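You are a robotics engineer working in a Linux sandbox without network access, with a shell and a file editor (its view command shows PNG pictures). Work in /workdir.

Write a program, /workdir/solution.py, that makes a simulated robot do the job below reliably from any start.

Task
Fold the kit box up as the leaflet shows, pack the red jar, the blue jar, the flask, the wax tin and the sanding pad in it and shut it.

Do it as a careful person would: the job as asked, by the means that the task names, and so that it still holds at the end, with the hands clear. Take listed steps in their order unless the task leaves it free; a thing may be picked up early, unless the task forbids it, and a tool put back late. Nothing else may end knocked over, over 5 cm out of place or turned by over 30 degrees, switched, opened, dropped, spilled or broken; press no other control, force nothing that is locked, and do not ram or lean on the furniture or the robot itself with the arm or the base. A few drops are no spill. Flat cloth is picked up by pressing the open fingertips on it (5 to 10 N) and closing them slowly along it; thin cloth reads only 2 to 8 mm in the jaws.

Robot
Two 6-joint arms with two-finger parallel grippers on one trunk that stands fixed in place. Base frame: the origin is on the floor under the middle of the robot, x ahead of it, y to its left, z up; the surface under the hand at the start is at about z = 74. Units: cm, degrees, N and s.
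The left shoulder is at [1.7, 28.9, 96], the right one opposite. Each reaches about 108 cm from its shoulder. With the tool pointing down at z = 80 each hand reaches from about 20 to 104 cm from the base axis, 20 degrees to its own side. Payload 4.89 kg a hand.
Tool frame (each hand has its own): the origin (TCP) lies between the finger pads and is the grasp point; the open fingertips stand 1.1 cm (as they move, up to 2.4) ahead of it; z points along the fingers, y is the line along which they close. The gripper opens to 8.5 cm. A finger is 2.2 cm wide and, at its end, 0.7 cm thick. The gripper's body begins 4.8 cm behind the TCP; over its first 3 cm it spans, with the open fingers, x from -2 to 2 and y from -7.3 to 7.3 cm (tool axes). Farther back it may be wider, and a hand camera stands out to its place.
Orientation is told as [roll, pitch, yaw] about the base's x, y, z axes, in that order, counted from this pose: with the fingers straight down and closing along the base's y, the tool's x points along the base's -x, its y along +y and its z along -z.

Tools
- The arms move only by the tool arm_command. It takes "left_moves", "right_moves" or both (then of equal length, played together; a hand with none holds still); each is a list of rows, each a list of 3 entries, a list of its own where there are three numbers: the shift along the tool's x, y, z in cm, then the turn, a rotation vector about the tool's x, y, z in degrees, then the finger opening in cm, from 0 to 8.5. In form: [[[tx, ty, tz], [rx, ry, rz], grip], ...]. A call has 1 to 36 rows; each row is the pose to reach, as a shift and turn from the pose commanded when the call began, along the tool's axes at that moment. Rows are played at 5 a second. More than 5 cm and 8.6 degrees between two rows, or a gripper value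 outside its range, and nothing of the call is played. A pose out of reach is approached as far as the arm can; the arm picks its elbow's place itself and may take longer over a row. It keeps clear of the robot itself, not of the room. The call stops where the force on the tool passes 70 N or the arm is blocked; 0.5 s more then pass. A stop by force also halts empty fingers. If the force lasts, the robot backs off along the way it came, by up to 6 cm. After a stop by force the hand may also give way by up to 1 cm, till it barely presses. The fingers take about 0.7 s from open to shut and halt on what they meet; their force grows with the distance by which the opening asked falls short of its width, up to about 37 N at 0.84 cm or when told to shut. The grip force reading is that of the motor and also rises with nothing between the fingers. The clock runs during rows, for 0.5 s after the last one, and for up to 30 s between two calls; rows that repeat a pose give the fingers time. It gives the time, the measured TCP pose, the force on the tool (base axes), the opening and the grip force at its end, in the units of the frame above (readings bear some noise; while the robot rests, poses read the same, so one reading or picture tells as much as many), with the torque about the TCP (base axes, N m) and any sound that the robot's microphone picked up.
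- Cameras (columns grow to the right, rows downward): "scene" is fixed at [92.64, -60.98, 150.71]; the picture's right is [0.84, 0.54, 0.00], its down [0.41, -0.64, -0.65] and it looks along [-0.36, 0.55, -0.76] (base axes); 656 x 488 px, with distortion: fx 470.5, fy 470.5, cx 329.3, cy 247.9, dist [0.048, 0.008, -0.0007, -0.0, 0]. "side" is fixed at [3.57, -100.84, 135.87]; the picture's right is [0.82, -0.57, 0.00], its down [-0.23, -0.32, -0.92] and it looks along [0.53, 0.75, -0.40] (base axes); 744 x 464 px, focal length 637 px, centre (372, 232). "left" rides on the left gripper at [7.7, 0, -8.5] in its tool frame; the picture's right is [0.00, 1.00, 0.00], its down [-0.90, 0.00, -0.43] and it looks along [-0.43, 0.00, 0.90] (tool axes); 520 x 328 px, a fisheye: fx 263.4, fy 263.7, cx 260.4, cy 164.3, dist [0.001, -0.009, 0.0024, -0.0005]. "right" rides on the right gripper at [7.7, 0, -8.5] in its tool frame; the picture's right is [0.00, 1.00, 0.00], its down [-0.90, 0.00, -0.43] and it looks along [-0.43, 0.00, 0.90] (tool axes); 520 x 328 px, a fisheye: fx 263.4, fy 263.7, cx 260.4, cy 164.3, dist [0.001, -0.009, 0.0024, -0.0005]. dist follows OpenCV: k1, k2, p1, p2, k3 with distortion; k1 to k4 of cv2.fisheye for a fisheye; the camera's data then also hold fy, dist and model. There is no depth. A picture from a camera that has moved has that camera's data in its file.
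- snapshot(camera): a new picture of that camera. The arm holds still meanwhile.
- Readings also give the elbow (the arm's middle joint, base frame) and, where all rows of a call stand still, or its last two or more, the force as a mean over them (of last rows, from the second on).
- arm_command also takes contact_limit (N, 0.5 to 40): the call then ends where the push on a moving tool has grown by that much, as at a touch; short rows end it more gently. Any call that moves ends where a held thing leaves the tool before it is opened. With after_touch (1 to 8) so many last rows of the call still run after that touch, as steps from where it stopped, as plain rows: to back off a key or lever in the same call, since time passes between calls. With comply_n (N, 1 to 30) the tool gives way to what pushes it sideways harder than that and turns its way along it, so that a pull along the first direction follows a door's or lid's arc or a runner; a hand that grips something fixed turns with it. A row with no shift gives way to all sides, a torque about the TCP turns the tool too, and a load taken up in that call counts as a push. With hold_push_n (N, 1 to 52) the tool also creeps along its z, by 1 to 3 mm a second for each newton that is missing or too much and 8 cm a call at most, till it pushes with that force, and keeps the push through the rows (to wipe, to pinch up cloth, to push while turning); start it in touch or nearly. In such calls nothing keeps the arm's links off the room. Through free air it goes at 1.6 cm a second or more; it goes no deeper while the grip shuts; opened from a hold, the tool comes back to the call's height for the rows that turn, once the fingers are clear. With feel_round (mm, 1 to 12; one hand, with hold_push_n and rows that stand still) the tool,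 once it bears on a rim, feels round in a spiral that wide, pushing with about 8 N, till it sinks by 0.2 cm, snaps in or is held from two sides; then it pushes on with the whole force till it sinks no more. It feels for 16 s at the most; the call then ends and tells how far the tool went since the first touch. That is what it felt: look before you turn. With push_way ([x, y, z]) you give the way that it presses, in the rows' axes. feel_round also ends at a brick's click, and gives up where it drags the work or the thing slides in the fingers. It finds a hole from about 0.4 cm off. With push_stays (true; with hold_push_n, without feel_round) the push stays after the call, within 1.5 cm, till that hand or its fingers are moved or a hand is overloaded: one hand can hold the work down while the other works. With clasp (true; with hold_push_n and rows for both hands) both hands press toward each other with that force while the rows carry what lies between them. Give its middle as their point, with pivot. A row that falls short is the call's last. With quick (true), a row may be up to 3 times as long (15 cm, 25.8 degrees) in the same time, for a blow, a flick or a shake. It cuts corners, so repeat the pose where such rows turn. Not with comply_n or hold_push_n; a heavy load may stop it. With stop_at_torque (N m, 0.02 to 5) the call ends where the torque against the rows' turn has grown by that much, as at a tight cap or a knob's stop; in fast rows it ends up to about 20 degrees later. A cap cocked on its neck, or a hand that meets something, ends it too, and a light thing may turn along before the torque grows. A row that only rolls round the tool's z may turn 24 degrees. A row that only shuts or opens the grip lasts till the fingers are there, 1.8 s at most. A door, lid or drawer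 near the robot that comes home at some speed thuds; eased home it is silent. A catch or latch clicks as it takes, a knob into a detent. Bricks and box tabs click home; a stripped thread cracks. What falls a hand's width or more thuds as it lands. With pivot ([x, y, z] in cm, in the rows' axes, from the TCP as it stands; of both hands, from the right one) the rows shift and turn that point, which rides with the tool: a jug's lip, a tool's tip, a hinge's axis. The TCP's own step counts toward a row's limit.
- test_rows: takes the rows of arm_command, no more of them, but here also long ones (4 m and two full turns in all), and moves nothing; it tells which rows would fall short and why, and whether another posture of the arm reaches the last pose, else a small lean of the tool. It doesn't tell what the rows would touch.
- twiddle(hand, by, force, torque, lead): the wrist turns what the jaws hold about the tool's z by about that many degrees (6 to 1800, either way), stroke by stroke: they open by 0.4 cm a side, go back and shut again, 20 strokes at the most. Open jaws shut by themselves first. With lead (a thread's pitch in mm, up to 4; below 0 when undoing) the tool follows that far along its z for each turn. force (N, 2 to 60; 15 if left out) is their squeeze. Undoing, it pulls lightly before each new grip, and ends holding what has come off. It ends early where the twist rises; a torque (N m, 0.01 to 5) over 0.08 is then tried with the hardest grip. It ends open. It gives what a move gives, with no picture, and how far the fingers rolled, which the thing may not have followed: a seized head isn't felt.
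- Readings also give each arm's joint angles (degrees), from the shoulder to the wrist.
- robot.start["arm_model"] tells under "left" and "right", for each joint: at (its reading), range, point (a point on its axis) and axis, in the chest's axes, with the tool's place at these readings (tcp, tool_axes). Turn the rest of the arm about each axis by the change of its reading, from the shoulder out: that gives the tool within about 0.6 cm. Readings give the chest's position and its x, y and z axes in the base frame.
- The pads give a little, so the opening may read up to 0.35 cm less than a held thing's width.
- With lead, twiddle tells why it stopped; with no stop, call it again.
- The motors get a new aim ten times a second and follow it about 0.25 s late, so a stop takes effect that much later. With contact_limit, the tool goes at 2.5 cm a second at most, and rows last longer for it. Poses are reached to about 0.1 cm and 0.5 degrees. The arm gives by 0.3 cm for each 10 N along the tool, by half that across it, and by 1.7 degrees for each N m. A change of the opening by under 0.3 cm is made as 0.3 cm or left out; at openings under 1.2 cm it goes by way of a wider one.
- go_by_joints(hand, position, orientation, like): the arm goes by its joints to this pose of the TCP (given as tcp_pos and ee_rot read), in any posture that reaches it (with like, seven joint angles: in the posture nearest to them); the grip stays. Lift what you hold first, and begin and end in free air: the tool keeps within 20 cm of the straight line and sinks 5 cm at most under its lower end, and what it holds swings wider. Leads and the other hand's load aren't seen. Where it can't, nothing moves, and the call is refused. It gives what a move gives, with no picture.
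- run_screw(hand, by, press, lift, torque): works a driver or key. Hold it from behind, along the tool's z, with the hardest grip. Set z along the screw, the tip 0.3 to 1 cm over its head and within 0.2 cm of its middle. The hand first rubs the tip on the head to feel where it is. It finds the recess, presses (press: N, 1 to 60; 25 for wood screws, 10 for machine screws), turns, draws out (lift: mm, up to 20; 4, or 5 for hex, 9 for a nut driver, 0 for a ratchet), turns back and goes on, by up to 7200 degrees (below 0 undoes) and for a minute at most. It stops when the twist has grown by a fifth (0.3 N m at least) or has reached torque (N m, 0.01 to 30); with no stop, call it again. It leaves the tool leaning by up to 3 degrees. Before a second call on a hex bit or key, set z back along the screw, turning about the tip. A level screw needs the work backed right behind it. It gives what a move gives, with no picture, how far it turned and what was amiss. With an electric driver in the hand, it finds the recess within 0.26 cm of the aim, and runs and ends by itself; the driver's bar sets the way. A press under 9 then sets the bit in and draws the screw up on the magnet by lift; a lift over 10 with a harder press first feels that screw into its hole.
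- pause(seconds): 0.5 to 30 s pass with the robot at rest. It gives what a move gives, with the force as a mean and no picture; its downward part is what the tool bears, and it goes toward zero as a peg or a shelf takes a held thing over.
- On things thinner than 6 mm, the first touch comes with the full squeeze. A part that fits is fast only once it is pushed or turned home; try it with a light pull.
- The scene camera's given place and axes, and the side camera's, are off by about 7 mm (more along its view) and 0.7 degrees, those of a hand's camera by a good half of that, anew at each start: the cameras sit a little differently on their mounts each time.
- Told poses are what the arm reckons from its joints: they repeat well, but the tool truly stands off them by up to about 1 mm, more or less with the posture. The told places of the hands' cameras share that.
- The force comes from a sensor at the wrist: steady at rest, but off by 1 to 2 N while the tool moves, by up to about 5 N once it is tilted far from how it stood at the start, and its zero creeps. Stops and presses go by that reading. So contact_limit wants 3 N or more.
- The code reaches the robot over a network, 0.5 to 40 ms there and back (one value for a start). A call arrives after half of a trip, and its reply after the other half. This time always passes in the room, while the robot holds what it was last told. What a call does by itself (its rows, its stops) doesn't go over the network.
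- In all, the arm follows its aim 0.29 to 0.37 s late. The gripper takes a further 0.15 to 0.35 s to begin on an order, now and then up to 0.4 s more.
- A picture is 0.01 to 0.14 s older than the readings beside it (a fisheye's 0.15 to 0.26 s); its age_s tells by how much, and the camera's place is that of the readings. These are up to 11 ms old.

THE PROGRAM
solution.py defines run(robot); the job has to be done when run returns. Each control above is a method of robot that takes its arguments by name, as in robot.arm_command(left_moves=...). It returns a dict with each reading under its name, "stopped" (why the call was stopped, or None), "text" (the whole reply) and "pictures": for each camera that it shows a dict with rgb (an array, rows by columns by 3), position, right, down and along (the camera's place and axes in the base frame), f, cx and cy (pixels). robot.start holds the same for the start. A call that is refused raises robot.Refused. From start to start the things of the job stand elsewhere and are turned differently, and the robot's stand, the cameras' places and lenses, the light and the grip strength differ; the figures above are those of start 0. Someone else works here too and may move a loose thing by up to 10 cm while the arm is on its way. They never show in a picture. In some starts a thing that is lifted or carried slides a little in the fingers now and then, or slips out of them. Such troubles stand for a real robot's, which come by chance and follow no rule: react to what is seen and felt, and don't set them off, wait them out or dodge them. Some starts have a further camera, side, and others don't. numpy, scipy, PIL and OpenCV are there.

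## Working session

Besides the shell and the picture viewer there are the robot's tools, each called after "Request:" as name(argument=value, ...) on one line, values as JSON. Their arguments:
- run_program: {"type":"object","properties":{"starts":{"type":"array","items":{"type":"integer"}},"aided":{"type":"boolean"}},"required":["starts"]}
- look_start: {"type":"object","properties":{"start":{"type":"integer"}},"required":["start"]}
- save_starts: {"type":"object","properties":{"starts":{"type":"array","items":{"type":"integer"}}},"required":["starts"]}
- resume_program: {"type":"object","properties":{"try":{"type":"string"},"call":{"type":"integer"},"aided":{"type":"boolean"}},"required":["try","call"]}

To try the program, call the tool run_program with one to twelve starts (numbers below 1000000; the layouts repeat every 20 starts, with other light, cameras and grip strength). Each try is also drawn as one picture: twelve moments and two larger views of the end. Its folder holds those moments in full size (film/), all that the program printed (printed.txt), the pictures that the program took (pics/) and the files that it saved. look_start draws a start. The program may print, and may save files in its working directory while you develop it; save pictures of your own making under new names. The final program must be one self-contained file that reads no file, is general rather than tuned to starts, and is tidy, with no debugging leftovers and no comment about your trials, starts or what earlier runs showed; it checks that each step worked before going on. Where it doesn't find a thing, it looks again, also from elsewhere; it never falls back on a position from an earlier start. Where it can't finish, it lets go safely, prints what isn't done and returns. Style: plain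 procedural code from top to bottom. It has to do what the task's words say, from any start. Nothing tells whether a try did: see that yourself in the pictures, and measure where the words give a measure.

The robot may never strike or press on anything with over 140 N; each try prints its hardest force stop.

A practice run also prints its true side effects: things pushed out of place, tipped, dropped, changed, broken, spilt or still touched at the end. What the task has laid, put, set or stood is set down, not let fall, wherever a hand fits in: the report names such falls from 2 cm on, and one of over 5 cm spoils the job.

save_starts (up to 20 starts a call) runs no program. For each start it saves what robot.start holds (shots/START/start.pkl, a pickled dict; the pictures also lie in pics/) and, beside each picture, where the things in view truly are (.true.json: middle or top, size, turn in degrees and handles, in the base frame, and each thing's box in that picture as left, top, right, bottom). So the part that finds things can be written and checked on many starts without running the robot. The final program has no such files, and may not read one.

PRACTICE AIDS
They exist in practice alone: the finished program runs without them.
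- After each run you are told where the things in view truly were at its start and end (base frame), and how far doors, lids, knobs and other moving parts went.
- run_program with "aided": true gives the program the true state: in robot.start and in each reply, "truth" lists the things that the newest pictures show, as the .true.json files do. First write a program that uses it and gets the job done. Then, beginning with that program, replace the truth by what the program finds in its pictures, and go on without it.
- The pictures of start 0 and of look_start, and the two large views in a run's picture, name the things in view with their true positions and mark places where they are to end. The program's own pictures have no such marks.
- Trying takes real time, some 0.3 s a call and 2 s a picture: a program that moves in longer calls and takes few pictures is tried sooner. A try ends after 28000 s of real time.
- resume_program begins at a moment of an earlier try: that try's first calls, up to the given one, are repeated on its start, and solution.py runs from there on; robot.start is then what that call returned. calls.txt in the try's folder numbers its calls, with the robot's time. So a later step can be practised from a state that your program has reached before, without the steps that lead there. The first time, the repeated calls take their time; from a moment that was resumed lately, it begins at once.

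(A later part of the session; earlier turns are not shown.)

Request:
run_program(starts=[110,111,112,113,114,115,116,117,118,119])

```text
start 110: the program ran to its end; ended at 874 s after 443 calls; force stops 0; side effects: none; picture: runs/055_start110/film.png
truly, at the start (base frame, cm): kit box middle [71.4, 6.6, 74.1], turned 24.0 degrees; red jar middle [57.4, -23.1, 75.5], turned 62.0 degrees; kit box inside top [71.3, 6.7, 74.3], turned 24.0 degrees; blue jar middle [71.7, -32.8, 75.5], turned -41.0 degrees; flask middle [76.7, -23.7, 75.1], turned 142.0 degrees; wax tin middle [76.4, 46.8, 75.0], turned 46.0 degrees; sanding pad middle [64.4, 46.3, 75.1], turned -39.0 degrees; kit box lid middle [62.8, 26.1, 74.1], turned to 0.0 degrees (shut 90.0, open 0.0); kit box right lid wing middle [73.1, 31.0, 74.1], turned to 0.0 degrees (shut 90.0, open 0.0); kit box back wall middle [67.0, 16.6, 74.1], turned to -0.0 degrees (shut 90.0, open 0.0); kit box right back ear middle [78.4, 21.4, 74.1], turned to 0.0 degrees (shut 90.0, open 0.0); kit box lid flap middle [58.8, 35.2, 74.1], turned to 0.0 degrees (shut 90.0, open 0.0); kit box left lid wing middle [52.3, 21.9, 74.1], turned to 0.0 degrees (shut 90.0, open 0.0); kit box left back ear middle [55.7, 11.5, 74.1], turned to 0.0 degrees (shut 90.0, open 0.0); kit box right side middle [82.7, 11.5, 74.1], turned to 0.0 degrees (shut 90.0, open 0.0); kit box left front ear middle [64.3, -8.3, 74.1], turned to -0.0 degrees (shut 90.0, open 0.0)
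truly, at the end (base frame, cm): kit box middle [69.1, 6.0, 74.1], turned 2.0 degrees; red jar middle [67.8, 2.0, 75.8], turned 144.0 degrees; kit box inside top [69.1, 6.2, 74.3], turned 2.0 degrees; blue jar middle [74.1, 9.8, 75.8], turned -3.0 degrees; flask middle [73.7, 3.9, 75.4], turned 137.0 degrees; wax tin middle [63.4, 5.7, 75.3], turned 36.0 degrees; sanding pad middle [67.8, 10.8, 75.4], turned -1.0 degrees; scrap tray middle [76.5, -53.0, 75.6], turned -90.0 degrees; kit box left back ear middle [62.2, 13.6, 76.9], turned to 89.5 degrees (shut 90.0, open 0.0); kit box back wall middle [68.9, 14.3, 76.9], turned to 87.8 degrees (shut 90.0, open 0.0); yellow dish middle [57.5, 72.0, 74.7], turned -90.0 degrees
truly, parts that move: kit box lid turns from 90 (shut) to 0 (open) degrees: 0 at the start, 0 to 93.3 on the way, 93.3 at the end; kit box right lid wing turns from 90 (shut) to 0 (open) degrees: 0 at the start, 0 to 166.7 on the way, 96.3 at the end; kit box back wall turns from 90 (shut) to 0 (open) degrees: -0 at the start, -0 to 90.4 on the way, 87.8 at the end; kit box right back ear turns from 90 (shut) to 0 (open) degrees: 0 at the start, -55 to 150.7 on the way, 89.5 at the end; kit box lid flap turns from 90 (shut) to 0 (open) degrees: 0 at the start, -12 to 109.3 on the way, 86.5 at the end; kit box left lid wing turns from 90 (shut) to 0 (open) degrees: 0 at the start, 0 to 165.7 on the way, 96.3 at the end; kit box left back ear turns from 90 (shut) to 0 (open) degrees: 0 at the start, -60.7 to 151.2 on the way, 89.5 at the end; kit box right side turns from 90 (shut) to 0 (open) degrees: 0 at the start, 0 to 153.9 on the way, 89.7 at the end
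The box is folded, packed and shut.

start 111: the program ran to its end; ended at 787 s after 417 calls; force stops 0; side effects: none; picture: runs/055_start111/film.png
truly, at the start (base frame, cm): kit box middle [54.3, -17.5, 74.1], turned 33.0 degrees; red jar middle [78.2, -28.4, 75.5], turned -38.0 degrees; kit box inside top [54.2, -17.3, 74.3], turned 33.0 degrees; blue jar middle [43.1, -41.5, 75.5], turned 146.0 degrees; flask middle [55.5, -49.4, 75.1], turned 31.0 degrees; wax tin middle [61.8, 25.9, 75.0], turned -150.0 degrees; sanding pad middle [54.7, 41.5, 75.1], turned 150.0 degrees; kit box right lid wing middle [52.1, 6.9, 74.1], turned to 0.0 degrees (shut 90.0, open 0.0); leaflet middle [86.2, 0.0, 87.3], turned -89.0 degrees; kit box right back ear middle [58.9, -1.7, 74.1], turned to 0.0 degrees (shut 90.0, open 0.0); kit box left front ear middle [49.7, -33.2, 74.1], turned to -0.0 degrees (shut 90.0, open 0.0); kit box right side middle [64.7, -10.7, 74.1], turned to 0.0 degrees (shut 90.0, open 0.0); kit box inner wall middle [63.5, -31.8, 74.1], turned to -0.0 degrees (shut 90.0, open 0.0); kit box lid middle [42.8, 0.5, 74.1], turned to -0.0 degrees (shut 90.0, open 0.0); kit box wall top middle [61.9, -29.3, 74.1], turned to -0.0 degrees (shut 90.0, open 0.0); kit box front wall middle [60.2, -26.7, 74.1], turned to -0.0 degrees (shut 90.0, open 0.0)
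truly, at the end (base frame, cm): kit box middle [54.3, -17.6, 74.1], turned 7.0 degrees; red jar middle [53.1, -21.8, 75.8], turned 4.0 degrees; kit box inside top [54.2, -17.5, 74.3], turned 7.0 degrees; blue jar middle [58.8, -13.4, 75.8], turned -171.0 degrees; flask middle [59.0, -19.3, 75.4], turned -36.0 degrees; wax tin middle [48.9, -18.8, 75.3], turned -154.0 degrees; sanding pad middle [52.5, -13.3, 75.4], turned -175.0 degrees; kit box wall top middle [55.2, -25.4, 79.6], turned to 93.5 degrees (shut 90.0, open 0.0); kit box left front ear middle [48.5, -26.2, 76.9], turned to 89.6 degrees (shut 90.0, open 0.0); kit box front wall middle [55.2, -25.8, 76.9], turned to 89.5 degrees (shut 90.0, open 0.0); kit box inner wall middle [55.1, -25.0, 76.9], turned to 85.8 degrees (shut 90.0, open 0.0); kit box lid flap middle [55.1, -24.6, 76.8], turned to 85.6 degrees (shut 90.0, open 0.0); kit box right front ear middle [61.9, -24.6, 76.9], turned to 89.6 degrees (shut 90.0, open 0.0); yellow dish middle [42.5, 57.0, 74.7], turned -90.0 degrees; kit box lid middle [54.2, -16.9, 79.4], turned to 94.2 degrees (shut 90.0, open 0.0); folded blue t-shirt middle [63.7, 61.7, 77.1], turned -89.0 degrees
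truly, parts that move: kit box right lid wing turns from 90 (shut) to 0 (open) degrees: 0 at the start, 0 to 164.6 on the way, 95.1 at the end; kit box right back ear turns from 90 (shut) to 0 (open) degrees: 0 at the start, -54.8 to 148.6 on the way, 89.5 at the end; kit box left front ear turns from 90 (shut) to 0 (open) degrees: -0 at the start, -58.7 to 151.3 on the way, 89.6 at the end; kit box right side turns from 90 (shut) to 0 (open) degrees: 0 at the start, 0 to 153.9 on the way, 89.6 at the end; kit box inner wall turns from 90 (shut) to 0 (open) degrees: -0 at the start, -0 to 106.6 on the way, 85.8 at the end; kit box lid turns from 90 (shut) to 0 (open) degrees: -0 at the start, -0 to 94.2 on the way, 94.2 at the end; kit box wall top turns from 90 (shut) to 0 (open) degrees: -0 at the start, -0 to 98.1 on the way, 93.5 at the end; kit box front wall turns from 90 (shut) to 0 (open) degrees: -0 at the start, -0 to 90.5 on the way, 89.5 at the end
The box is folded, packed and shut.

start 112: the program ran to its end; ended at 927 s after 467 calls; force stops 0; side effects: none; picture: runs/055_start112/film.png
truly, at the start (base frame, cm): kit box middle [75.0, -7.3, 74.1], turned 13.0 degrees; red jar middle [95.5, -30.1, 75.5], turned -11.0 degrees; kit box inside top [74.9, -7.1, 74.3], turned 13.0 degrees; blue jar middle [69.7, -35.6, 75.5], turned -93.0 degrees; flask middle [84.0, -36.2, 75.1], turned -97.0 degrees; wax tin middle [75.1, 43.7, 75.0], turned 149.0 degrees; sanding pad middle [89.9, 19.3, 75.1], turned 115.0 degrees; kit box left lid wing middle [59.1, 11.3, 74.1], turned to 0.0 degrees (shut 90.0, open 0.0); kit box lid middle [70.2, 13.5, 74.1], turned to 0.0 degrees (shut 90.0, open 0.0); kit box lid flap middle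 [68.0, 23.2, 74.1], turned to 0.0 degrees (shut 90.0, open 0.0); kit box left back ear middle [60.5, 0.4, 74.1], turned to 0.0 degrees (shut 90.0, open 0.0); kit box inner wall middle [78.8, -23.9, 74.1], turned to -0.0 degrees (shut 90.0, open 0.0); kit box left front ear middle [65.3, -20.5, 74.1], turned to -0.0 degrees (shut 90.0, open 0.0); kit box back wall middle [72.5, 3.4, 74.1], turned to -0.0 degrees (shut 90.0, open 0.0); kit box wall top middle [78.1, -20.9, 74.1], turned to -0.0 degrees (shut 90.0, open 0.0); scrap tray middle [81.5, -58.0, 75.6], turned -90.0 degrees
truly, at the end (base frame, cm): kit box middle [71.4, 4.3, 74.1], turned -9.0 degrees; red jar middle [69.3, 0.5, 75.8], turned 61.0 degrees; kit box inside top [71.4, 4.5, 74.3], turned -9.0 degrees; blue jar middle [77.0, 7.1, 75.8], turned -66.0 degrees; flask middle [75.6, 1.3, 75.4], turned 127.0 degrees; wax tin middle [65.7, 4.9, 75.3], turned 130.0 degrees; sanding pad middle [70.9, 9.2, 75.4], turned 169.0 degrees; yellow dish middle [62.5, 67.0, 74.7], turned -90.0 degrees; kit box left back ear middle [66.0, 13.1, 76.9], turned to 89.5 degrees (shut 90.0, open 0.0)
truly, parts that move: kit box left lid wing turns from 90 (shut) to 0 (open) degrees: 0 at the start, 0 to 166.7 on the way, 97.2 at the end; kit box lid turns from 90 (shut) to 0 (open) degrees: 0 at the start, 0 to 94.1 on the way, 94.1 at the end; kit box lid flap turns from 90 (shut) to 0 (open) degrees: 0 at the start, -11.5 to 109.5 on the way, 85.7 at the end; kit box left back ear turns from 90 (shut) to 0 (open) degrees: 0 at the start, -64.9 to 152.7 on the way, 89.5 at the end; kit box inner wall turns from 90 (shut) to 0 (open) degrees: -0 at the start, -0 to 108.9 on the way, 85.3 at the end; kit box left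 front ear turns from 90 (shut) to 0 (open) degrees: -0 at the start, -65 to 150.8 on the way, 89.6 at the end; kit box back wall turns from 90 (shut) to 0 (open) degrees: -0 at the start, -0 to 90.5 on the way, 87.8 at the end; kit box wall top turns from 90 (shut) to 0 (open) degrees: -0 at the start, -0 to 97.9 on the way, 93.9 at the end
Taking the flask: something is in the way of the fingers.
The box is folded, packed and shut.

start 113: the program ran to its end; ended at 828 s after 418 calls; force stops 0; side effects: none; picture: runs/055_start113/film.png
truly, at the start (base frame, cm): kit box middle [68.3, -7.0, 74.1], turned -22.0 degrees; red jar middle [60.3, -31.7, 75.5], turned 115.0 degrees; kit box inside top [68.4, -6.8, 74.3], turned -22.0 degrees; blue jar middle [86.4, -45.5, 75.5], turned 144.0 degrees; flask middle [65.2, -40.7, 75.1], turned 56.0 degrees; wax tin middle [56.4, 26.6, 75.0], turned 110.0 degrees; sanding pad middle [76.2, 37.3, 75.1], turned -153.0 degrees; kit box left back ear middle [60.8, 7.6, 74.1], turned to 0.0 degrees (shut 90.0, open 0.0); kit box left lid wing middle [65.9, 17.4, 74.1], turned to 0.0 degrees (shut 90.0, open 0.0); kit box left side middle [56.8, -2.3, 74.1], turned to 0.0 degrees (shut 90.0, open 0.0); kit box right front ear middle [75.8, -21.6, 74.1], turned to -0.0 degrees (shut 90.0, open 0.0); kit box inner wall middle [62.0, -22.8, 74.1], turned to -0.0 degrees (shut 90.0, open 0.0); kit box back wall middle [72.4, 3.2, 74.1], turned to -0.0 degrees (shut 90.0, open 0.0); kit box wall top middle [63.1, -20.0, 74.1], turned to -0.0 degrees (shut 90.0, open 0.0); kit box lid middle [76.3, 12.8, 74.1], turned to 0.0 degrees (shut 90.0, open 0.0); kit box front wall middle [64.2, -17.1,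 74.1], turned to -0.0 degrees (shut 90.0, open 0.0)
truly, at the end (base frame, cm): kit box middle [67.1, -3.9, 74.1], turned -2.0 degrees; red jar middle [65.4, -7.6, 75.8], turned -165.0 degrees; kit box inside top [67.1, -3.7, 74.3], turned -2.0 degrees; blue jar middle [72.2, -0.1, 75.8], turned 178.0 degrees; flask middle [71.5, -6.0, 75.4], turned -46.0 degrees; wax tin middle [61.3, -3.8, 75.3], turned 101.0 degrees; sanding pad middle [66.0, 1.0, 75.4], turned 175.0 degrees; yellow dish middle [57.5, 57.0, 74.7], turned -90.0 degrees; pink pot middle [57.0, 72.0, 76.3], turned -90.0 degrees; kit box wall top middle [66.8, -11.7, 79.6], turned to 94.3 degrees (shut 90.0, open 0.0); kit box left front ear middle [60.1, -11.5, 76.9], turned to 89.6 degrees (shut 90.0, open 0.0); folded blue t-shirt middle [78.7, 61.7, 77.1], turned -89.0 degrees; kit box front wall middle [66.8, -12.1, 76.9], turned to 89.5 degrees (shut 90.0, open 0.0); folded blue t-shirt middle [77.9, 60.9, 75.0], turned -91.0 degrees; kit box inner wall middle [66.8, -11.3, 76.9], turned to 84.9 degrees (shut 90.0, open 0.0); kit box lid flap middle [66.9, -10.9, 76.7], turned to 85.2 degrees (shut 90.0, open 0.0)
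truly, parts that move: kit box left back ear turns from 90 (shut) to 0 (open) degrees: 0 at the start, -61.9 to 149.7 on the way, 89.5 at the end; kit box left lid wing turns from 90 (shut) to 0 (open) degrees: 0 at the start, 0 to 168.1 on the way, 97.2 at the end; kit box left side turns from 90 (shut) to 0 (open) degrees: 0 at the start, 0 to 155.9 on the way, 90.3 at the end; kit box right front ear turns from 90 (shut) to 0 (open) degrees: -0 at the start, -51.7 to 152.9 on the way, 89.6 at the end; kit box inner wall turns from 90 (shut) to 0 (open) degrees: -0 at the start, -0 to 109 on the way, 84.9 at the end; kit box back wall turns from 90 (shut) to 0 (open) degrees: -0 at the start, -0 to 90.5 on the way, 87.9 at the end; kit box wall top turns from 90 (shut) to 0 (open) degrees: -0 at the start, -0 to 97.9 on the way, 94.3 at the end; kit box lid turns from 90 (shut) to 0 (open) degrees: 0 at the start, 0 to 94.5 on the way, 94.5 at the end
The box is folded, packed and shut.

start 114: the program ran to its end; ended at 836 s after 426 calls; force stops 0; side effects: none; picture: runs/055_start114/film.png
truly, at the start (base frame, cm): kit box middle [68.9, -11.2, 74.1], turned 12.0 degrees; red jar middle [95.3, -33.6, 75.5], turned 84.0 degrees; kit box inside top [68.8, -11.0, 74.3], turned 12.0 degrees; blue jar middle [60.6, -48.1, 75.5], turned -128.0 degrees; flask middle [77.6, -39.7, 75.1], turned 138.0 degrees; wax tin middle [57.7, 29.9, 75.0], turned -100.0 degrees; sanding pad middle [70.5, 30.8, 75.1], turned 131.0 degrees; kit box left front ear middle [59.0, -24.3, 74.1], turned to -0.0 degrees (shut 90.0, open 0.0); kit box left side middle [56.7, -13.8, 74.1], turned to 0.0 degrees (shut 90.0, open 0.0); kit box inner wall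 middle [72.4, -27.9, 74.1], turned to -0.0 degrees (shut 90.0, open 0.0); kit box wall top middle [71.8, -24.9, 74.1], turned to -0.0 degrees (shut 90.0, open 0.0); kit box lid middle [64.4, 9.6, 74.1], turned to 0.0 degrees (shut 90.0, open 0.0); kit box front wall middle [71.2, -21.9, 74.1], turned to -0.0 degrees (shut 90.0, open 0.0); kit box left lid wing middle [53.3, 7.6, 74.1], turned to 0.0 degrees (shut 90.0, open 0.0); kit box lid flap middle [62.3, 19.4, 74.1], turned to 0.0 degrees (shut 90.0, open 0.0); kit box back wall middle [66.6, -0.5, 74.1], turned to -0.0 degrees (shut 90.0, open 0.0)
truly, at the end (base frame, cm): kit box middle [65.8, -10.4, 74.1], turned 10.0 degrees; red jar middle [65.0, -14.5, 75.8], turned -35.0 degrees; kit box inside top [65.7, -10.3, 74.3], turned 10.0 degrees; blue jar middle [70.1, -6.0, 75.8], turned -82.0 degrees; flask middle [70.6, -11.8, 75.4], turned 146.0 degrees; wax tin middle [60.2, -11.7, 75.3], turned -100.0 degrees; sanding pad middle [63.8, -6.0, 75.4], turned -173.0 degrees; yellow dish middle [52.5, 57.0, 74.7], turned -90.0 degrees; kit box left front ear middle [60.6, -19.3, 76.9], turned to 89.6 degrees (shut 90.0, open 0.0); kit box wall top middle [67.2, -18.1, 79.6], turned to 92.1 degrees (shut 90.0, open 0.0); kit box front wall middle [67.2, -18.5, 76.9], turned to 89.5 degrees (shut 90.0, open 0.0); kit box inner wall middle [67.1, -17.8, 76.9], turned to 87.2 degrees (shut 90.0, open 0.0); kit box lid flap middle [67.0, -17.4, 76.9], turned to 86.8 degrees (shut 90.0, open 0.0); folded blue t-shirt middle [73.7, 61.7, 77.1], turned -89.0 degrees; kit box left side middle [56.3, -12.2, 76.9], turned to 90.0 degrees (shut 90.0, open 0.0); folded blue t-shirt middle [72.9, 60.9, 75.0], turned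 -91.0 degrees
truly, parts that move: kit box left front ear turns from 90 (shut) to 0 (open) degrees: -0 at the start, -62.3 to 149.7 on the way, 89.6 at the end; kit box left side turns from 90 (shut) to 0 (open) degrees: 0 at the start, 0 to 156.1 on the way, 90 at the end; kit box inner wall turns from 90 (shut) to 0 (open) degrees: -0 at the start, -0 to 108.9 on the way, 87.2 at the end; kit box wall top turns from 90 (shut) to 0 (open) degrees: -0 at the start, -0 to 98 on the way, 92.1 at the end; kit box lid turns from 90 (shut) to 0 (open) degrees: 0 at the start, 0 to 93.1 on the way, 93.1 at the end; kit box front wall turns from 90 (shut) to 0 (open) degrees: -0 at the start, -0 to 90.5 on the way, 89.5 at the end; kit box left lid wing turns from 90 (shut) to 0 (open) degrees: 0 at the start, 0 to 164.5 on the way, 95.2 at the end; kit box lid flap turns from 90 (shut) to 0 (open) degrees: 0 at the start, -12.1 to 110.1 on the way, 86.8 at the end
The box is folded, packed and shut.

start 115: the program ran to its end; ended at 774 s after 396 calls; force stops 0; side effects: none; picture: runs/055_start115/film.png
truly, at the start (base frame, cm): kit box middle [56.6, 5.5, 74.1], turned 8.0 degrees; red jar middle [78.9, -11.1, 75.5], turned -65.0 degrees; kit box inside top [56.6, 5.7, 74.3], turned 8.0 degrees; blue jar middle [43.4, -20.9, 75.5], turned 48.0 degrees; flask middle [54.0, -33.6, 75.1], turned -57.0 degrees; wax tin middle [74.2, 36.6, 75.0], turned 115.0 degrees; sanding pad middle [54.6, 47.4, 75.1], turned -166.0 degrees; kit box right lid wing middle [64.8, 28.5, 74.1], turned to 0.0 degrees (shut 90.0, open 0.0); kit box right back ear middle [67.4, 17.9, 74.1], turned to 0.0 degrees (shut 90.0, open 0.0); kit box lid flap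 middle [52.2, 36.5, 74.1], turned to 0.0 degrees (shut 90.0, open 0.0); kit box lid middle [53.6, 26.6, 74.1], turned to 0.0 degrees (shut 90.0, open 0.0); leaflet middle [90.7, 18.1, 87.3], turned -95.0 degrees; kit box inner wall middle [59.0, -11.4, 74.1], turned to -0.0 degrees (shut 90.0, open 0.0); kit box wall top middle [58.6, -8.4, 74.1], turned to -0.0 degrees (shut 90.0, open 0.0); kit box front wall middle [58.2, -5.3, 74.1], turned to -0.0 degrees (shut 90.0, open 0.0); kit box left front ear middle [45.9, -6.9, 74.1], turned to -0.0 degrees (shut 90.0, open 0.0)
truly, at the end (base frame, cm): kit box middle [57.9, 6.1, 74.1], turned 5.0 degrees; red jar middle [56.8, 2.2, 75.8], turned 4.0 degrees; kit box inside top [57.9, 6.3, 74.3], turned 5.0 degrees; blue jar middle [62.6, 10.4, 75.8], turned 104.0 degrees; flask middle [62.6, 4.6, 75.4], turned -39.0 degrees; wax tin middle [52.2, 5.6, 75.3], turned 119.0 degrees; sanding pad middle [56.3, 10.8, 75.4], turned -178.0 degrees; acorn finial middle [61.5, -71.2, 94.7], turned -90.0 degrees; scrap tray middle [61.5, -53.0, 75.6], turned -90.0 degrees; green spindle middle [61.5, -74.9, 85.7], turned -90.0 degrees; kit box back wall middle [57.2, 14.4, 76.9], turned to 87.9 degrees (shut 90.0, open 0.0); kit box left back ear middle [50.5, 13.4, 76.9], turned to 89.5 degrees (shut 90.0, open 0.0); yellow crest board middle [61.5, -80.0, 93.3], turned -90.0 degrees; kit box right back ear middle [63.9, 14.5, 76.9], turned to 89.5 degrees (shut 90.0, open 0.0); spindle rail middle [61.5, -80.0, 90.7], turned -90.0 degrees; green spindle middle [61.5, -78.3, 85.7], turned -90.0 degrees
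truly, parts that move: kit box right lid wing turns from 90 (shut) to 0 (open) degrees: 0 at the start, 0 to 164.7 on the way, 95.3 at the end; kit box right back ear turns from 90 (shut) to 0 (open) degrees: 0 at the start, -55.7 to 150.5 on the way, 89.5 at the end; kit box lid flap turns from 90 (shut) to 0 (open) degrees: 0 at the start, -11.9 to 110.1 on the way, 85.3 at the end; kit box lid turns from 90 (shut) to 0 (open) degrees: 0 at the start, 0 to 94.5 on the way, 94.5 at the end; kit box inner wall turns from 90 (shut) to 0 (open) degrees: -0 at the start, -0 to 109.2 on the way, 85.1 at the end; kit box wall top turns from 90 (shut) to 0 (open) degrees: -0 at the start, -0 to 98 on the way, 94.2 at the end; kit box front wall turns from 90 (shut) to 0 (open) degrees: -0 at the start, -0 to 90.5 on the way, 89.5 at the end; kit box left front ear turns from 90 (shut) to 0 (open) degrees: -0 at the start, -57.3 to 151 on the way, 89.6 at the end
The box is folded, packed and shut.

start 116: the program ran to its end; ended at 790 s after 417 calls; force stops 0; side effects: none; picture: runs/055_start116/film.png
truly, at the start (base frame, cm): kit box middle [56.7, -5.1, 74.1], turned -16.0 degrees; red jar middle [76.2, -12.0, 75.5], turned 152.0 degrees; kit box inside top [56.8, -5.0, 74.3], turned -16.0 degrees; blue jar middle [49.7, -34.8, 75.5], turned 137.0 degrees; flask middle [79.6, -22.8, 75.1], turned -163.0 degrees; wax tin middle [67.4, 35.2, 75.0], turned 92.0 degrees; sanding pad middle [51.2, 39.0, 75.1], turned 129.0 degrees; kit box left lid wing middle [52.0, 18.8, 74.1], turned to 0.0 degrees (shut 90.0, open 0.0); kit box right front ear middle [65.6, -18.9, 74.1], turned to -0.0 degrees (shut 90.0, open 0.0); kit box inner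 wall middle [52.0, -21.5, 74.1], turned to -0.0 degrees (shut 90.0, open 0.0); kit box wall top middle [52.8, -18.6, 74.1], turned to -0.0 degrees (shut 90.0, open 0.0); kit box lid middle [62.7, 15.3, 74.1], turned to 0.0 degrees (shut 90.0, open 0.0); kit box left back ear middle [47.9, 8.7, 74.1], turned to 0.0 degrees (shut 90.0, open 0.0); kit box front wall middle [53.7, -15.6, 74.1], turned to -0.0 degrees (shut 90.0, open 0.0); kit box back wall middle [59.8, 5.3, 74.1], turned to -0.0 degrees (shut 90.0, open 0.0); kit box lid flap middle [65.5, 24.9, 74.1], turned to 0.0 degrees (shut 90.0, open 0.0)
truly, at the end (base frame, cm): kit box middle [59.9, -4.7, 74.1], turned -6.0 degrees; red jar middle [58.0, -8.5, 75.8], turned -133.0 degrees; kit box inside top [59.9, -4.6, 74.3], turned -6.0 degrees; blue jar middle [65.3, -1.5, 75.8], turned 165.0 degrees; flask middle [64.3, -7.4, 75.4], turned 130.0 degrees; wax tin middle [54.2, -4.3, 75.3], turned 75.0 degrees; sanding pad middle [59.3, 0.0, 75.4], turned 172.0 degrees; scrap tray middle [61.5, -58.0, 75.6], turned -90.0 degrees; acorn finial middle [61.5, -76.2, 94.7], turned -90.0 degrees; kit box wall top middle [59.1, -12.6, 79.6], turned to 94.0 degrees (shut 90.0, open 0.0); kit box front wall middle [59.1, -12.9, 76.9], turned to 89.5 degrees (shut 90.0, open 0.0); kit box left front ear middle [52.4, -11.8, 76.9], turned to 89.6 degrees (shut 90.0, open 0.0); kit box inner wall middle [59.1, -12.2, 76.9], turned to 85.3 degrees (shut 90.0, open 0.0); kit box lid flap middle [59.2, -11.7, 76.8], turned to 85.7 degrees (shut 90.0, open 0.0); folded blue t-shirt middle [63.7, 71.7, 77.1], turned -89.0 degrees; kit box right front ear middle [65.8, -13.2, 76.9], turned to 89.6 degrees (shut 90.0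, open 0.0)
truly, parts that move: kit box left lid wing turns from 90 (shut) to 0 (open) degrees: 0 at the start, 0 to 163.3 on the way, 94.4 at the end; kit box right front ear turns from 90 (shut) to 0 (open) degrees: -0 at the start, -54.4 to 152.4 on the way, 89.6 at the end; kit box inner wall turns from 90 (shut) to 0 (open) degrees: -0 at the start, -0 to 109.1 on the way, 85.3 at the end; kit box wall top turns from 90 (shut) to 0 (open) degrees: -0 at the start, -0 to 98.3 on the way, 94 at the end; kit box lid turns from 90 (shut) to 0 (open) degrees: 0 at the start, 0 to 94.1 on the way, 94.1 at the end; kit box left back ear turns from 90 (shut) to 0 (open) degrees: 0 at the start, -59.6 to 151 on the way, 89.5 at the end; kit box front wall turns from 90 (shut) to 0 (open) degrees: -0 at the start, -0 to 90.5 on the way, 89.5 at the end; kit box back wall turns from 90 (shut) to 0 (open) degrees: -0 at the start, -0 to 90.4 on the way, 87.8 at the end
The box is folded, packed and shut.

start 117: the program ran to its end; ended at 772 s after 407 calls; force stops 0; side effects: none; picture: runs/055_start117/film.png
truly, at the start (base frame, cm): kit box middle [74.2, -7.7, 74.1], turned 149.0 degrees; red jar middle [65.7, -45.0, 75.5], turned 147.0 degrees; kit box inside top [74.1, -7.9, 74.3], turned 149.0 degrees; blue jar middle [89.1, -35.0, 75.5], turned -56.0 degrees; flask middle [78.9, -44.6, 75.1], turned 174.0 degrees; wax tin middle [83.6, 25.9, 75.0], turned 105.0 degrees; sanding pad middle [71.4, 35.3, 75.1], turned 64.0 degrees; kit box right front ear middle [69.0, 7.8, 74.1], turned to -0.0 degrees (shut 90.0, open 0.0); kit box right side middle [63.5, -1.4, 74.1], turned to 0.0 degrees (shut 90.0, open 0.0); kit box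 left lid wing middle [72.9, -32.1, 74.1], turned to 0.0 degrees (shut 90.0, open 0.0); kit box lid flap middle [58.3, -34.6, 74.1], turned to 0.0 degrees (shut 90.0, open 0.0); kit box lid middle [63.3, -26.1, 74.1], turned to 0.0 degrees (shut 90.0, open 0.0); kit box right back ear middle [58.1, -10.7, 74.1], turned to 0.0 degrees (shut 90.0, open 0.0); kit box front wall middle [79.8, 1.7, 74.1], turned to -0.0 degrees (shut 90.0, open 0.0); kit box wall top middle [81.4, 4.3, 74.1], turned to -0.0 degrees (shut 90.0, open 0.0); kit box inner wall middle [82.9, 6.9, 74.1], turned to -0.0 degrees (shut 90.0, open 0.0)
truly, at the end (base frame, cm): kit box middle [71.1, -4.9, 74.1], turned 180.0 degrees; red jar middle [69.6, -0.9, 75.8], turned 70.0 degrees; kit box inside top [71.1, -5.0, 74.3], turned 180.0 degrees; blue jar middle [76.0, -8.6, 75.8], turned -103.0 degrees; flask middle [75.5, -2.6, 75.4], turned -136.0 degrees; wax tin middle [65.4, -4.5, 75.3], turned 116.0 degrees; sanding pad middle [70.0, -9.7, 75.4], turned 3.0 degrees; yellow dish middle [62.5, 62.0, 74.7], turned -90.0 degrees; kit box right back ear middle [64.4, -12.7, 76.9], turned to 89.5 degrees (shut 90.0, open 0.0); kit box back wall middle [71.1, -13.1, 76.9], turned to 87.9 degrees (shut 90.0, open 0.0)
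truly, parts that move: kit box right front ear turns from 90 (shut) to 0 (open) degrees: -0 at the start, -64.3 to 150 on the way, 89.6 at the end; kit box right side turns from 90 (shut) to 0 (open) degrees: 0 at the start, 0 to 156.7 on the way, 90 at the end; kit box left lid wing turns from 90 (shut) to 0 (open) degrees: 0 at the start, 0 to 163.8 on the way, 95 at the end; kit box lid flap turns from 90 (shut) to 0 (open) degrees: 0 at the start, -11.2 to 108.3 on the way, 85.2 at the end; kit box lid turns from 90 (shut) to 0 (open) degrees: 0 at the start, 0 to 94.6 on the way, 94.6 at the end; kit box right back ear turns from 90 (shut) to 0 (open) degrees: 0 at the start, -64.2 to 150.5 on the way, 89.5 at the end; kit box front wall turns from 90 (shut) to 0 (open) degrees: -0 at the start, -0 to 90.5 on the way, 89.5 at the end; kit box wall top turns from 90 (shut) to 0 (open) degrees: -0 at the start, -0 to 97.9 on the way, 94 at the end
The box is folded, packed and shut.

start 118: the program ran to its end; ended at 804 s after 420 calls; force stops 0; side effects: none; picture: runs/055_start118/film.png
truly, at the start (base frame, cm): kit box middle [61.4, -6.5, 74.1], turned 27.0 degrees; red jar middle [86.0, -23.1, 75.5], turned -26.0 degrees; kit box inside top [61.4, -6.4, 74.3], turned 27.0 degrees; blue jar middle [71.0, -36.3, 75.5], turned -31.0 degrees; flask middle [54.3, -38.6, 75.1], turned 165.0 degrees; wax tin middle [57.4, 35.5, 75.0], turned 87.0 degrees; sanding pad middle [85.5, 11.5, 75.1], turned 104.0 degrees; kit box lid middle [51.9, 12.5, 74.1], turned to -0.0 degrees (shut 90.0, open 0.0); kit box back wall middle [56.5, 3.2, 74.1], turned to -0.0 degrees (shut 90.0, open 0.0); kit box right lid wing middle [61.8,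 17.9, 74.1], turned to 0.0 degrees (shut 90.0, open 0.0); kit box right back ear middle [67.7, 8.7, 74.1], turned to 0.0 degrees (shut 90.0, open 0.0); kit box lid flap middle [47.4, 21.4, 74.1], turned to 0.0 degrees (shut 90.0, open 0.0); kit box left lid wing middle [41.6, 7.7, 74.1], turned to 0.0 degrees (shut 90.0, open 0.0); kit box left back ear middle [45.5, -2.5, 74.1], turned to 0.0 degrees (shut 90.0, open 0.0); scrap tray middle [71.5, -63.0, 75.6], turned -90.0 degrees; kit box right side middle [72.5, -0.9, 74.1], turned to 0.0 degrees (shut 90.0, open 0.0)
truly, at the end (base frame, cm): kit box middle [61.7, -6.6, 74.1], turned 8.0 degrees; red jar middle [60.8, -10.7, 75.8], turned 62.0 degrees; kit box inside top [61.7, -6.5, 74.3], turned 8.0 degrees; blue jar middle [66.3, -2.3, 75.8], turned 14.0 degrees; flask middle [66.5, -8.1, 75.4], turned 144.0 degrees; wax tin middle [56.3, -7.6, 75.3], turned 84.0 degrees; sanding pad middle [59.9, -2.3, 75.4], turned -176.0 degrees; yellow dish middle [52.5, 62.0, 74.7], turned -90.0 degrees; kit box left front ear middle [56.2, -15.3, 76.9], turned to 89.6 degrees (shut 90.0, open 0.0); kit box wall top middle [62.8, -14.4, 79.6], turned to 92.8 degrees (shut 90.0, open 0.0); kit box front wall middle [62.9, -14.7, 76.9], turned to 89.5 degrees (shut 90.0, open 0.0); kit box inner wall middle [62.8, -14.0, 76.9], turned to 86.4 degrees (shut 90.0, open 0.0); kit box lid flap middle [62.7, -13.6, 76.9], turned to 86.0 degrees (shut 90.0, open 0.0); scrap tray middle [71.5, -63.0, 75.6], turned -90.0 degrees; folded blue t-shirt middle [73.7, 66.7, 77.1], turned -89.0 degrees; kit box right front ear middle [69.5, -13.5, 76.9], turned to 89.6 degrees (shut 90.0, open 0.0)
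truly, parts that move: kit box lid turns from 90 (shut) to 0 (open) degrees: -0 at the start, -0 to 93.8 on the way, 93.8 at the end; kit box back wall turns from 90 (shut) to 0 (open) degrees: -0 at the start, -0 to 90.5 on the way, 87.8 at the end; kit box right lid wing turns from 90 (shut) to 0 (open) degrees: 0 at the start, 0 to 165.8 on the way, 95.8 at the end; kit box right back ear turns from 90 (shut) to 0 (open) degrees: 0 at the start, -48.7 to 150.8 on the way, 89.5 at the end; kit box lid flap turns from 90 (shut) to 0 (open) degrees: 0 at the start, -12.5 to 109.6 on the way, 86 at the end; kit box left lid wing turns from 90 (shut) to 0 (open) degrees: 0 at the start, 0 to 164.1 on the way, 95.5 at the end; kit box left back ear turns from 90 (shut) to 0 (open) degrees: 0 at the start, -58.5 to 150.4 on the way, 89.5 at the end; kit box right side turns from 90 (shut) to 0 (open) degrees: 0 at the start, 0 to 152.2 on the way, 89.5 at the end
The box is folded, packed and shut.

start 119: the program ran to its end; ended at 817 s after 409 calls; force stops 0; side effects: none; picture: runs/055_start119/film.png
truly, at the start (base frame, cm): kit box middle [52.5, -6.4, 74.1], turned 25.0 degrees; red jar middle [77.8, -36.9, 75.5], turned -26.0 degrees; kit box inside top [52.4, -6.3, 74.3], turned 25.0 degrees; blue jar middle [47.6, -42.0, 75.5], turned -63.0 degrees; flask middle [64.9, -34.7, 75.1], turned 17.0 degrees; wax tin middle [72.5, 22.9, 75.0], turned -51.0 degrees; sanding pad middle [55.0, 34.5, 75.1], turned 128.0 degrees; kit box right lid wing middle [53.7, 18.0, 74.1], turned to 0.0 degrees (shut 90.0, open 0.0); kit box right back ear middle [59.2, 8.5, 74.1], turned to 0.0 degrees (shut 90.0, open 0.0); kit box left front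 ear middle [45.7, -21.4, 74.1], turned to -0.0 degrees (shut 90.0, open 0.0); kit box lid middle [43.5, 12.9, 74.1], turned to -0.0 degrees (shut 90.0, open 0.0); kit box inner wall middle [59.6, -21.9, 74.1], turned to -0.0 degrees (shut 90.0, open 0.0); kit box wall top middle [58.4, -19.1, 74.1], turned to -0.0 degrees (shut 90.0, open 0.0); kit box back wall middle [47.9, 3.5, 74.1], turned to -0.0 degrees (shut 90.0, open 0.0); kit box front wall middle [57.1, -16.3, 74.1], turned to -0.0 degrees (shut 90.0, open 0.0); kit box left side middle [41.2, -11.6, 74.1], turned to 0.0 degrees (shut 90.0, open 0.0)
truly, at the end (base frame, cm): kit box middle [52.8, -5.7, 74.1], turned 7.0 degrees; red jar middle [51.7, -9.7, 75.8], turned 60.0 degrees; kit box inside top [52.7, -5.5, 74.3], turned 7.0 degrees; blue jar middle [57.2, -1.2, 75.8], turned -20.0 degrees; flask middle [57.4, -7.3, 75.4], turned -37.0 degrees; wax tin middle [46.9, -6.5, 75.3], turned -55.0 degrees; sanding pad middle [50.9, -1.1, 75.4], turned -176.0 degrees; yellow dish middle [42.5, 62.0, 74.7], turned -90.0 degrees; scrap tray middle [61.5, -63.0, 75.6], turned -90.0 degrees; kit box wall top middle [53.7, -13.5, 79.6], turned to 94.7 degrees (shut 90.0, open 0.0); folded blue t-shirt middle [63.7, 66.7, 77.1], turned -89.0 degrees; kit box left front ear middle [47.1, -14.3, 76.9], turned to 89.6 degrees (shut 90.0, open 0.0); kit box front wall middle [53.8, -13.8, 76.9], turned to 89.5 degrees (shut 90.0, open 0.0); folded blue t-shirt middle [62.9, 65.9, 75.0], turned -91.0 degrees; kit box inner wall middle [53.7, -13.1, 76.9], turned to 84.5 degrees (shut 90.0, open 0.0); kit box lid flap middle [53.6, -12.6, 76.8], turned to 85.5 degrees (shut 90.0, open 0.0)
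truly, parts that move: kit box right lid wing turns from 90 (shut) to 0 (open) degrees: 0 at the start, 0 to 165.7 on the way, 96 at the end; kit box right back ear turns from 90 (shut) to 0 (open) degrees: 0 at the start, -61.1 to 149.4 on the way, 89.5 at the end; kit box left front ear turns from 90 (shut) to 0 (open) degrees: -0 at the start, -62.8 to 152.8 on the way, 89.6 at the end; kit box lid turns from 90 (shut) to 0 (open) degrees: -0 at the start, -0.1 to 94.3 on the way, 94.3 at the end; kit box inner wall turns from 90 (shut) to 0 (open) degrees: -0 at the start, -0 to 108.1 on the way, 84.5 at the end; kit box wall top turns from 90 (shut) to 0 (open) degrees: -0 at the start, -0 to 98.5 on the way, 94.7 at the end; kit box back wall turns from 90 (shut) to 0 (open) degrees: -0 at the start, -0 to 90.5 on the way, 87.8 at the end; kit box front wall turns from 90 (shut) to 0 (open) degrees: -0 at the start, -0 to 90.5 on the way, 89.5 at the end
The box is folded, packed and shut.
```

```bash
cd /workdir; python3 - <<'E'
from PIL import Image
import glob
ims=[]
for s in range(110,120):
    im=Image.open(f'runs/055_start{s}/film.png'); w,h=im.size
    ims.append(im.crop((50,600,590,1000)).resize((405,300)))
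W=Image.new('RGB',(405*4,900))
for i,im in enumerate(ims): W.paste(im,((i%4)*405,(i//4)*300))
W.save('/tmp/ends.png')
E
grep -n -v -E "arm_command$|pause$|snapshot$" runs/055_start112/calls.txt | head; ls runs/055_start112/pics | wc -l
```

```text
130
```

View /tmp/ends.png

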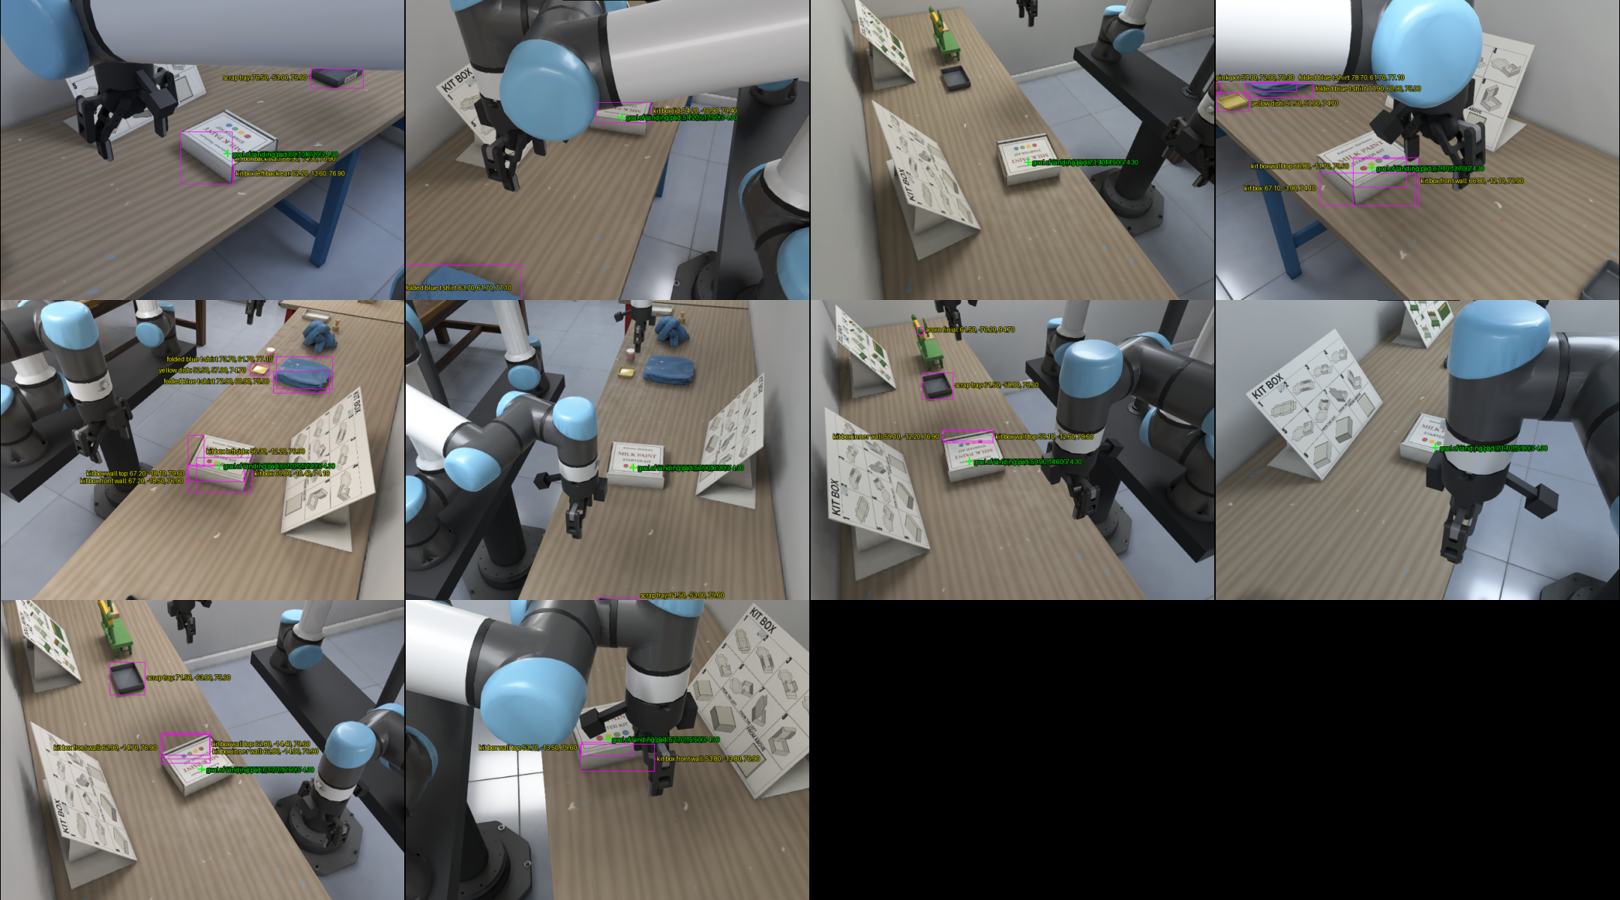

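View /workdir/runs/055_start112/film.png

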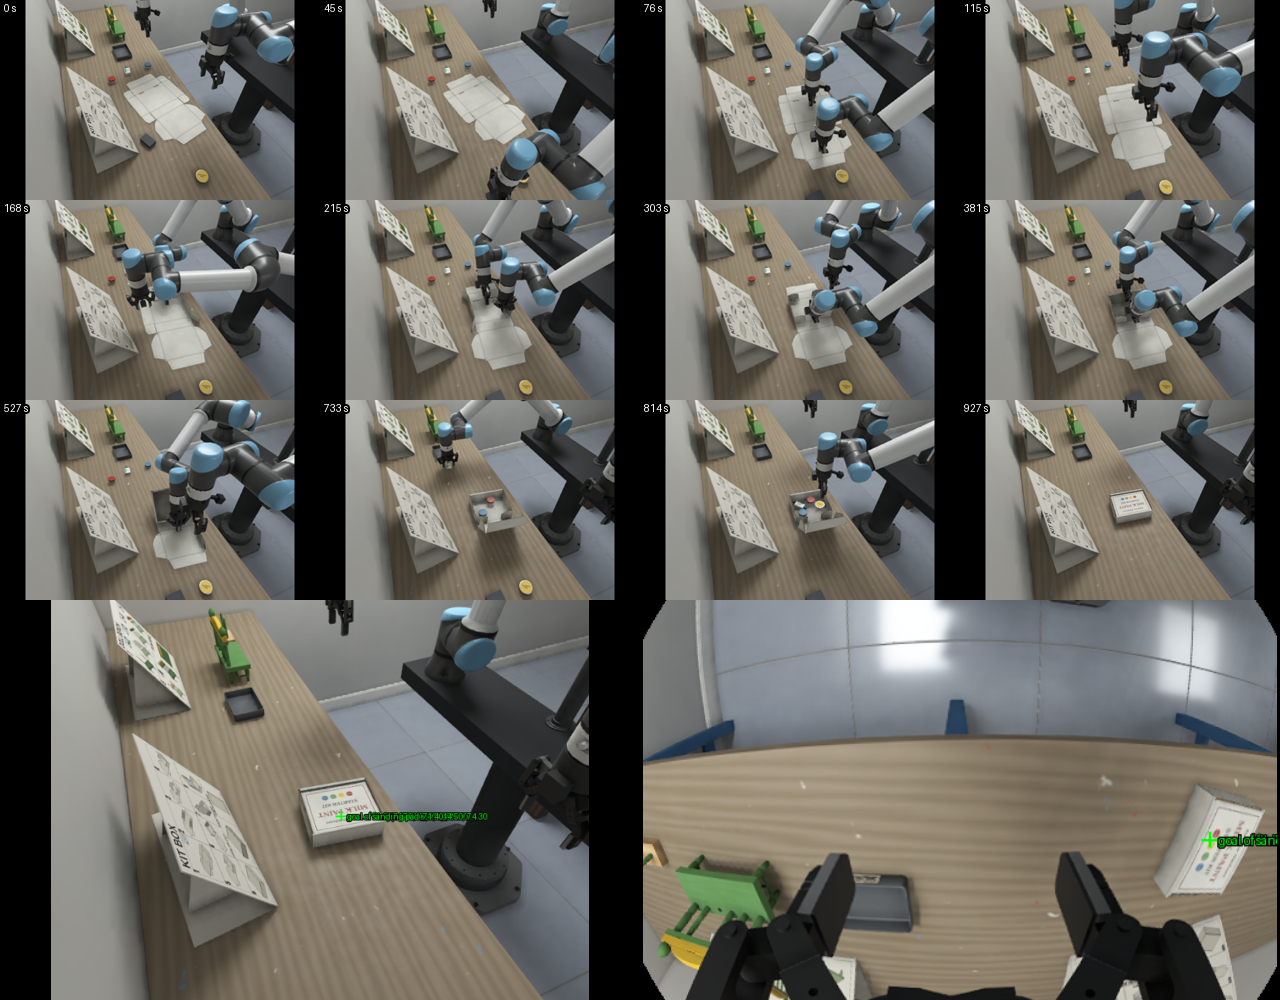

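```bash
cd /workdir && awk '$2>690 && $2<745' runs/055_start112/calls.txt | tr '\n' ';' | sed 's/arm_command/a/g'; echo; ls runs/055_start112/pics/*.png | xargs -n1 basename | tr '\n' ' '
```

```text
345 691.7 s a;346 695.0 s a;347 697.4 s a;348 698.7 s a;349 699.8 s a;350 700.9 s a;351 703.6 s a;352 704.8 s pause;353 704.8 s snapshot;354 708.9 s a;355 710.0 s pause;356 710.1 s snapshot;357 711.9 s a;358 715.7 s a;359 716.8 s a;360 718.5 s a;361 719.6 s a;362 722.4 s a;363 723.5 s pause;364 723.5 s snapshot;365 726.4 s a;366 727.5 s pause;367 727.5 s snapshot;368 729.3 s a;369 733.2 s a;370 734.5 s a;371 735.6 s a;372 740.0 s a;373 741.5 s a;374 744.0 s a;
000_left.png 000_right.png 000_scene.png 000_side.png 004_left.png 005_right.png 010_left.png 011_right.png 017_left.png 018_right.png 023_left.png 048_left.png 049_right.png 054_left.png 073_left.png 074_right.png 084_left.png 102_left.png 121_left.png 132_left.png 143_left.png 146_left.png 147_right.png 156_right.png 166_right.png 176_right.png 191_right.png 210_right.png 233_right.png 236_left.png 237_right.png 246_left.png 259_left.png 269_left.png 273_left.png 274_right.png 281_left.png 299_left.png 316_left.png 332_left.png 343_left.png 344_right.png 347_left.png 348_right.png 352_right.png 366_right.png 369_right.png 383_right.png 386_right.png 400_right.png 403_right.png 411_right.png 414_right.png 428_right.png 431_right.png 445_right.png 449_left.png 463_left.png 466_left.png 479_left.png 482_left.png 483_right.png 498_right.png 516_left.png 517_right.png 
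```

```bash
cd /workdir && python3 - <<'E'
from PIL import Image
W=Image.new('RGB',(520*3,328*2))
for i,n in enumerate(['386_right','400_right','403_right','411_right','414_right','428_right']):
    W.paste(Image.open(f'runs/055_start112/pics/{n}.png'),((i%3)*520,(i//3)*328))
W.save('/tmp/a.png')
E
```

```text
(no output)
```

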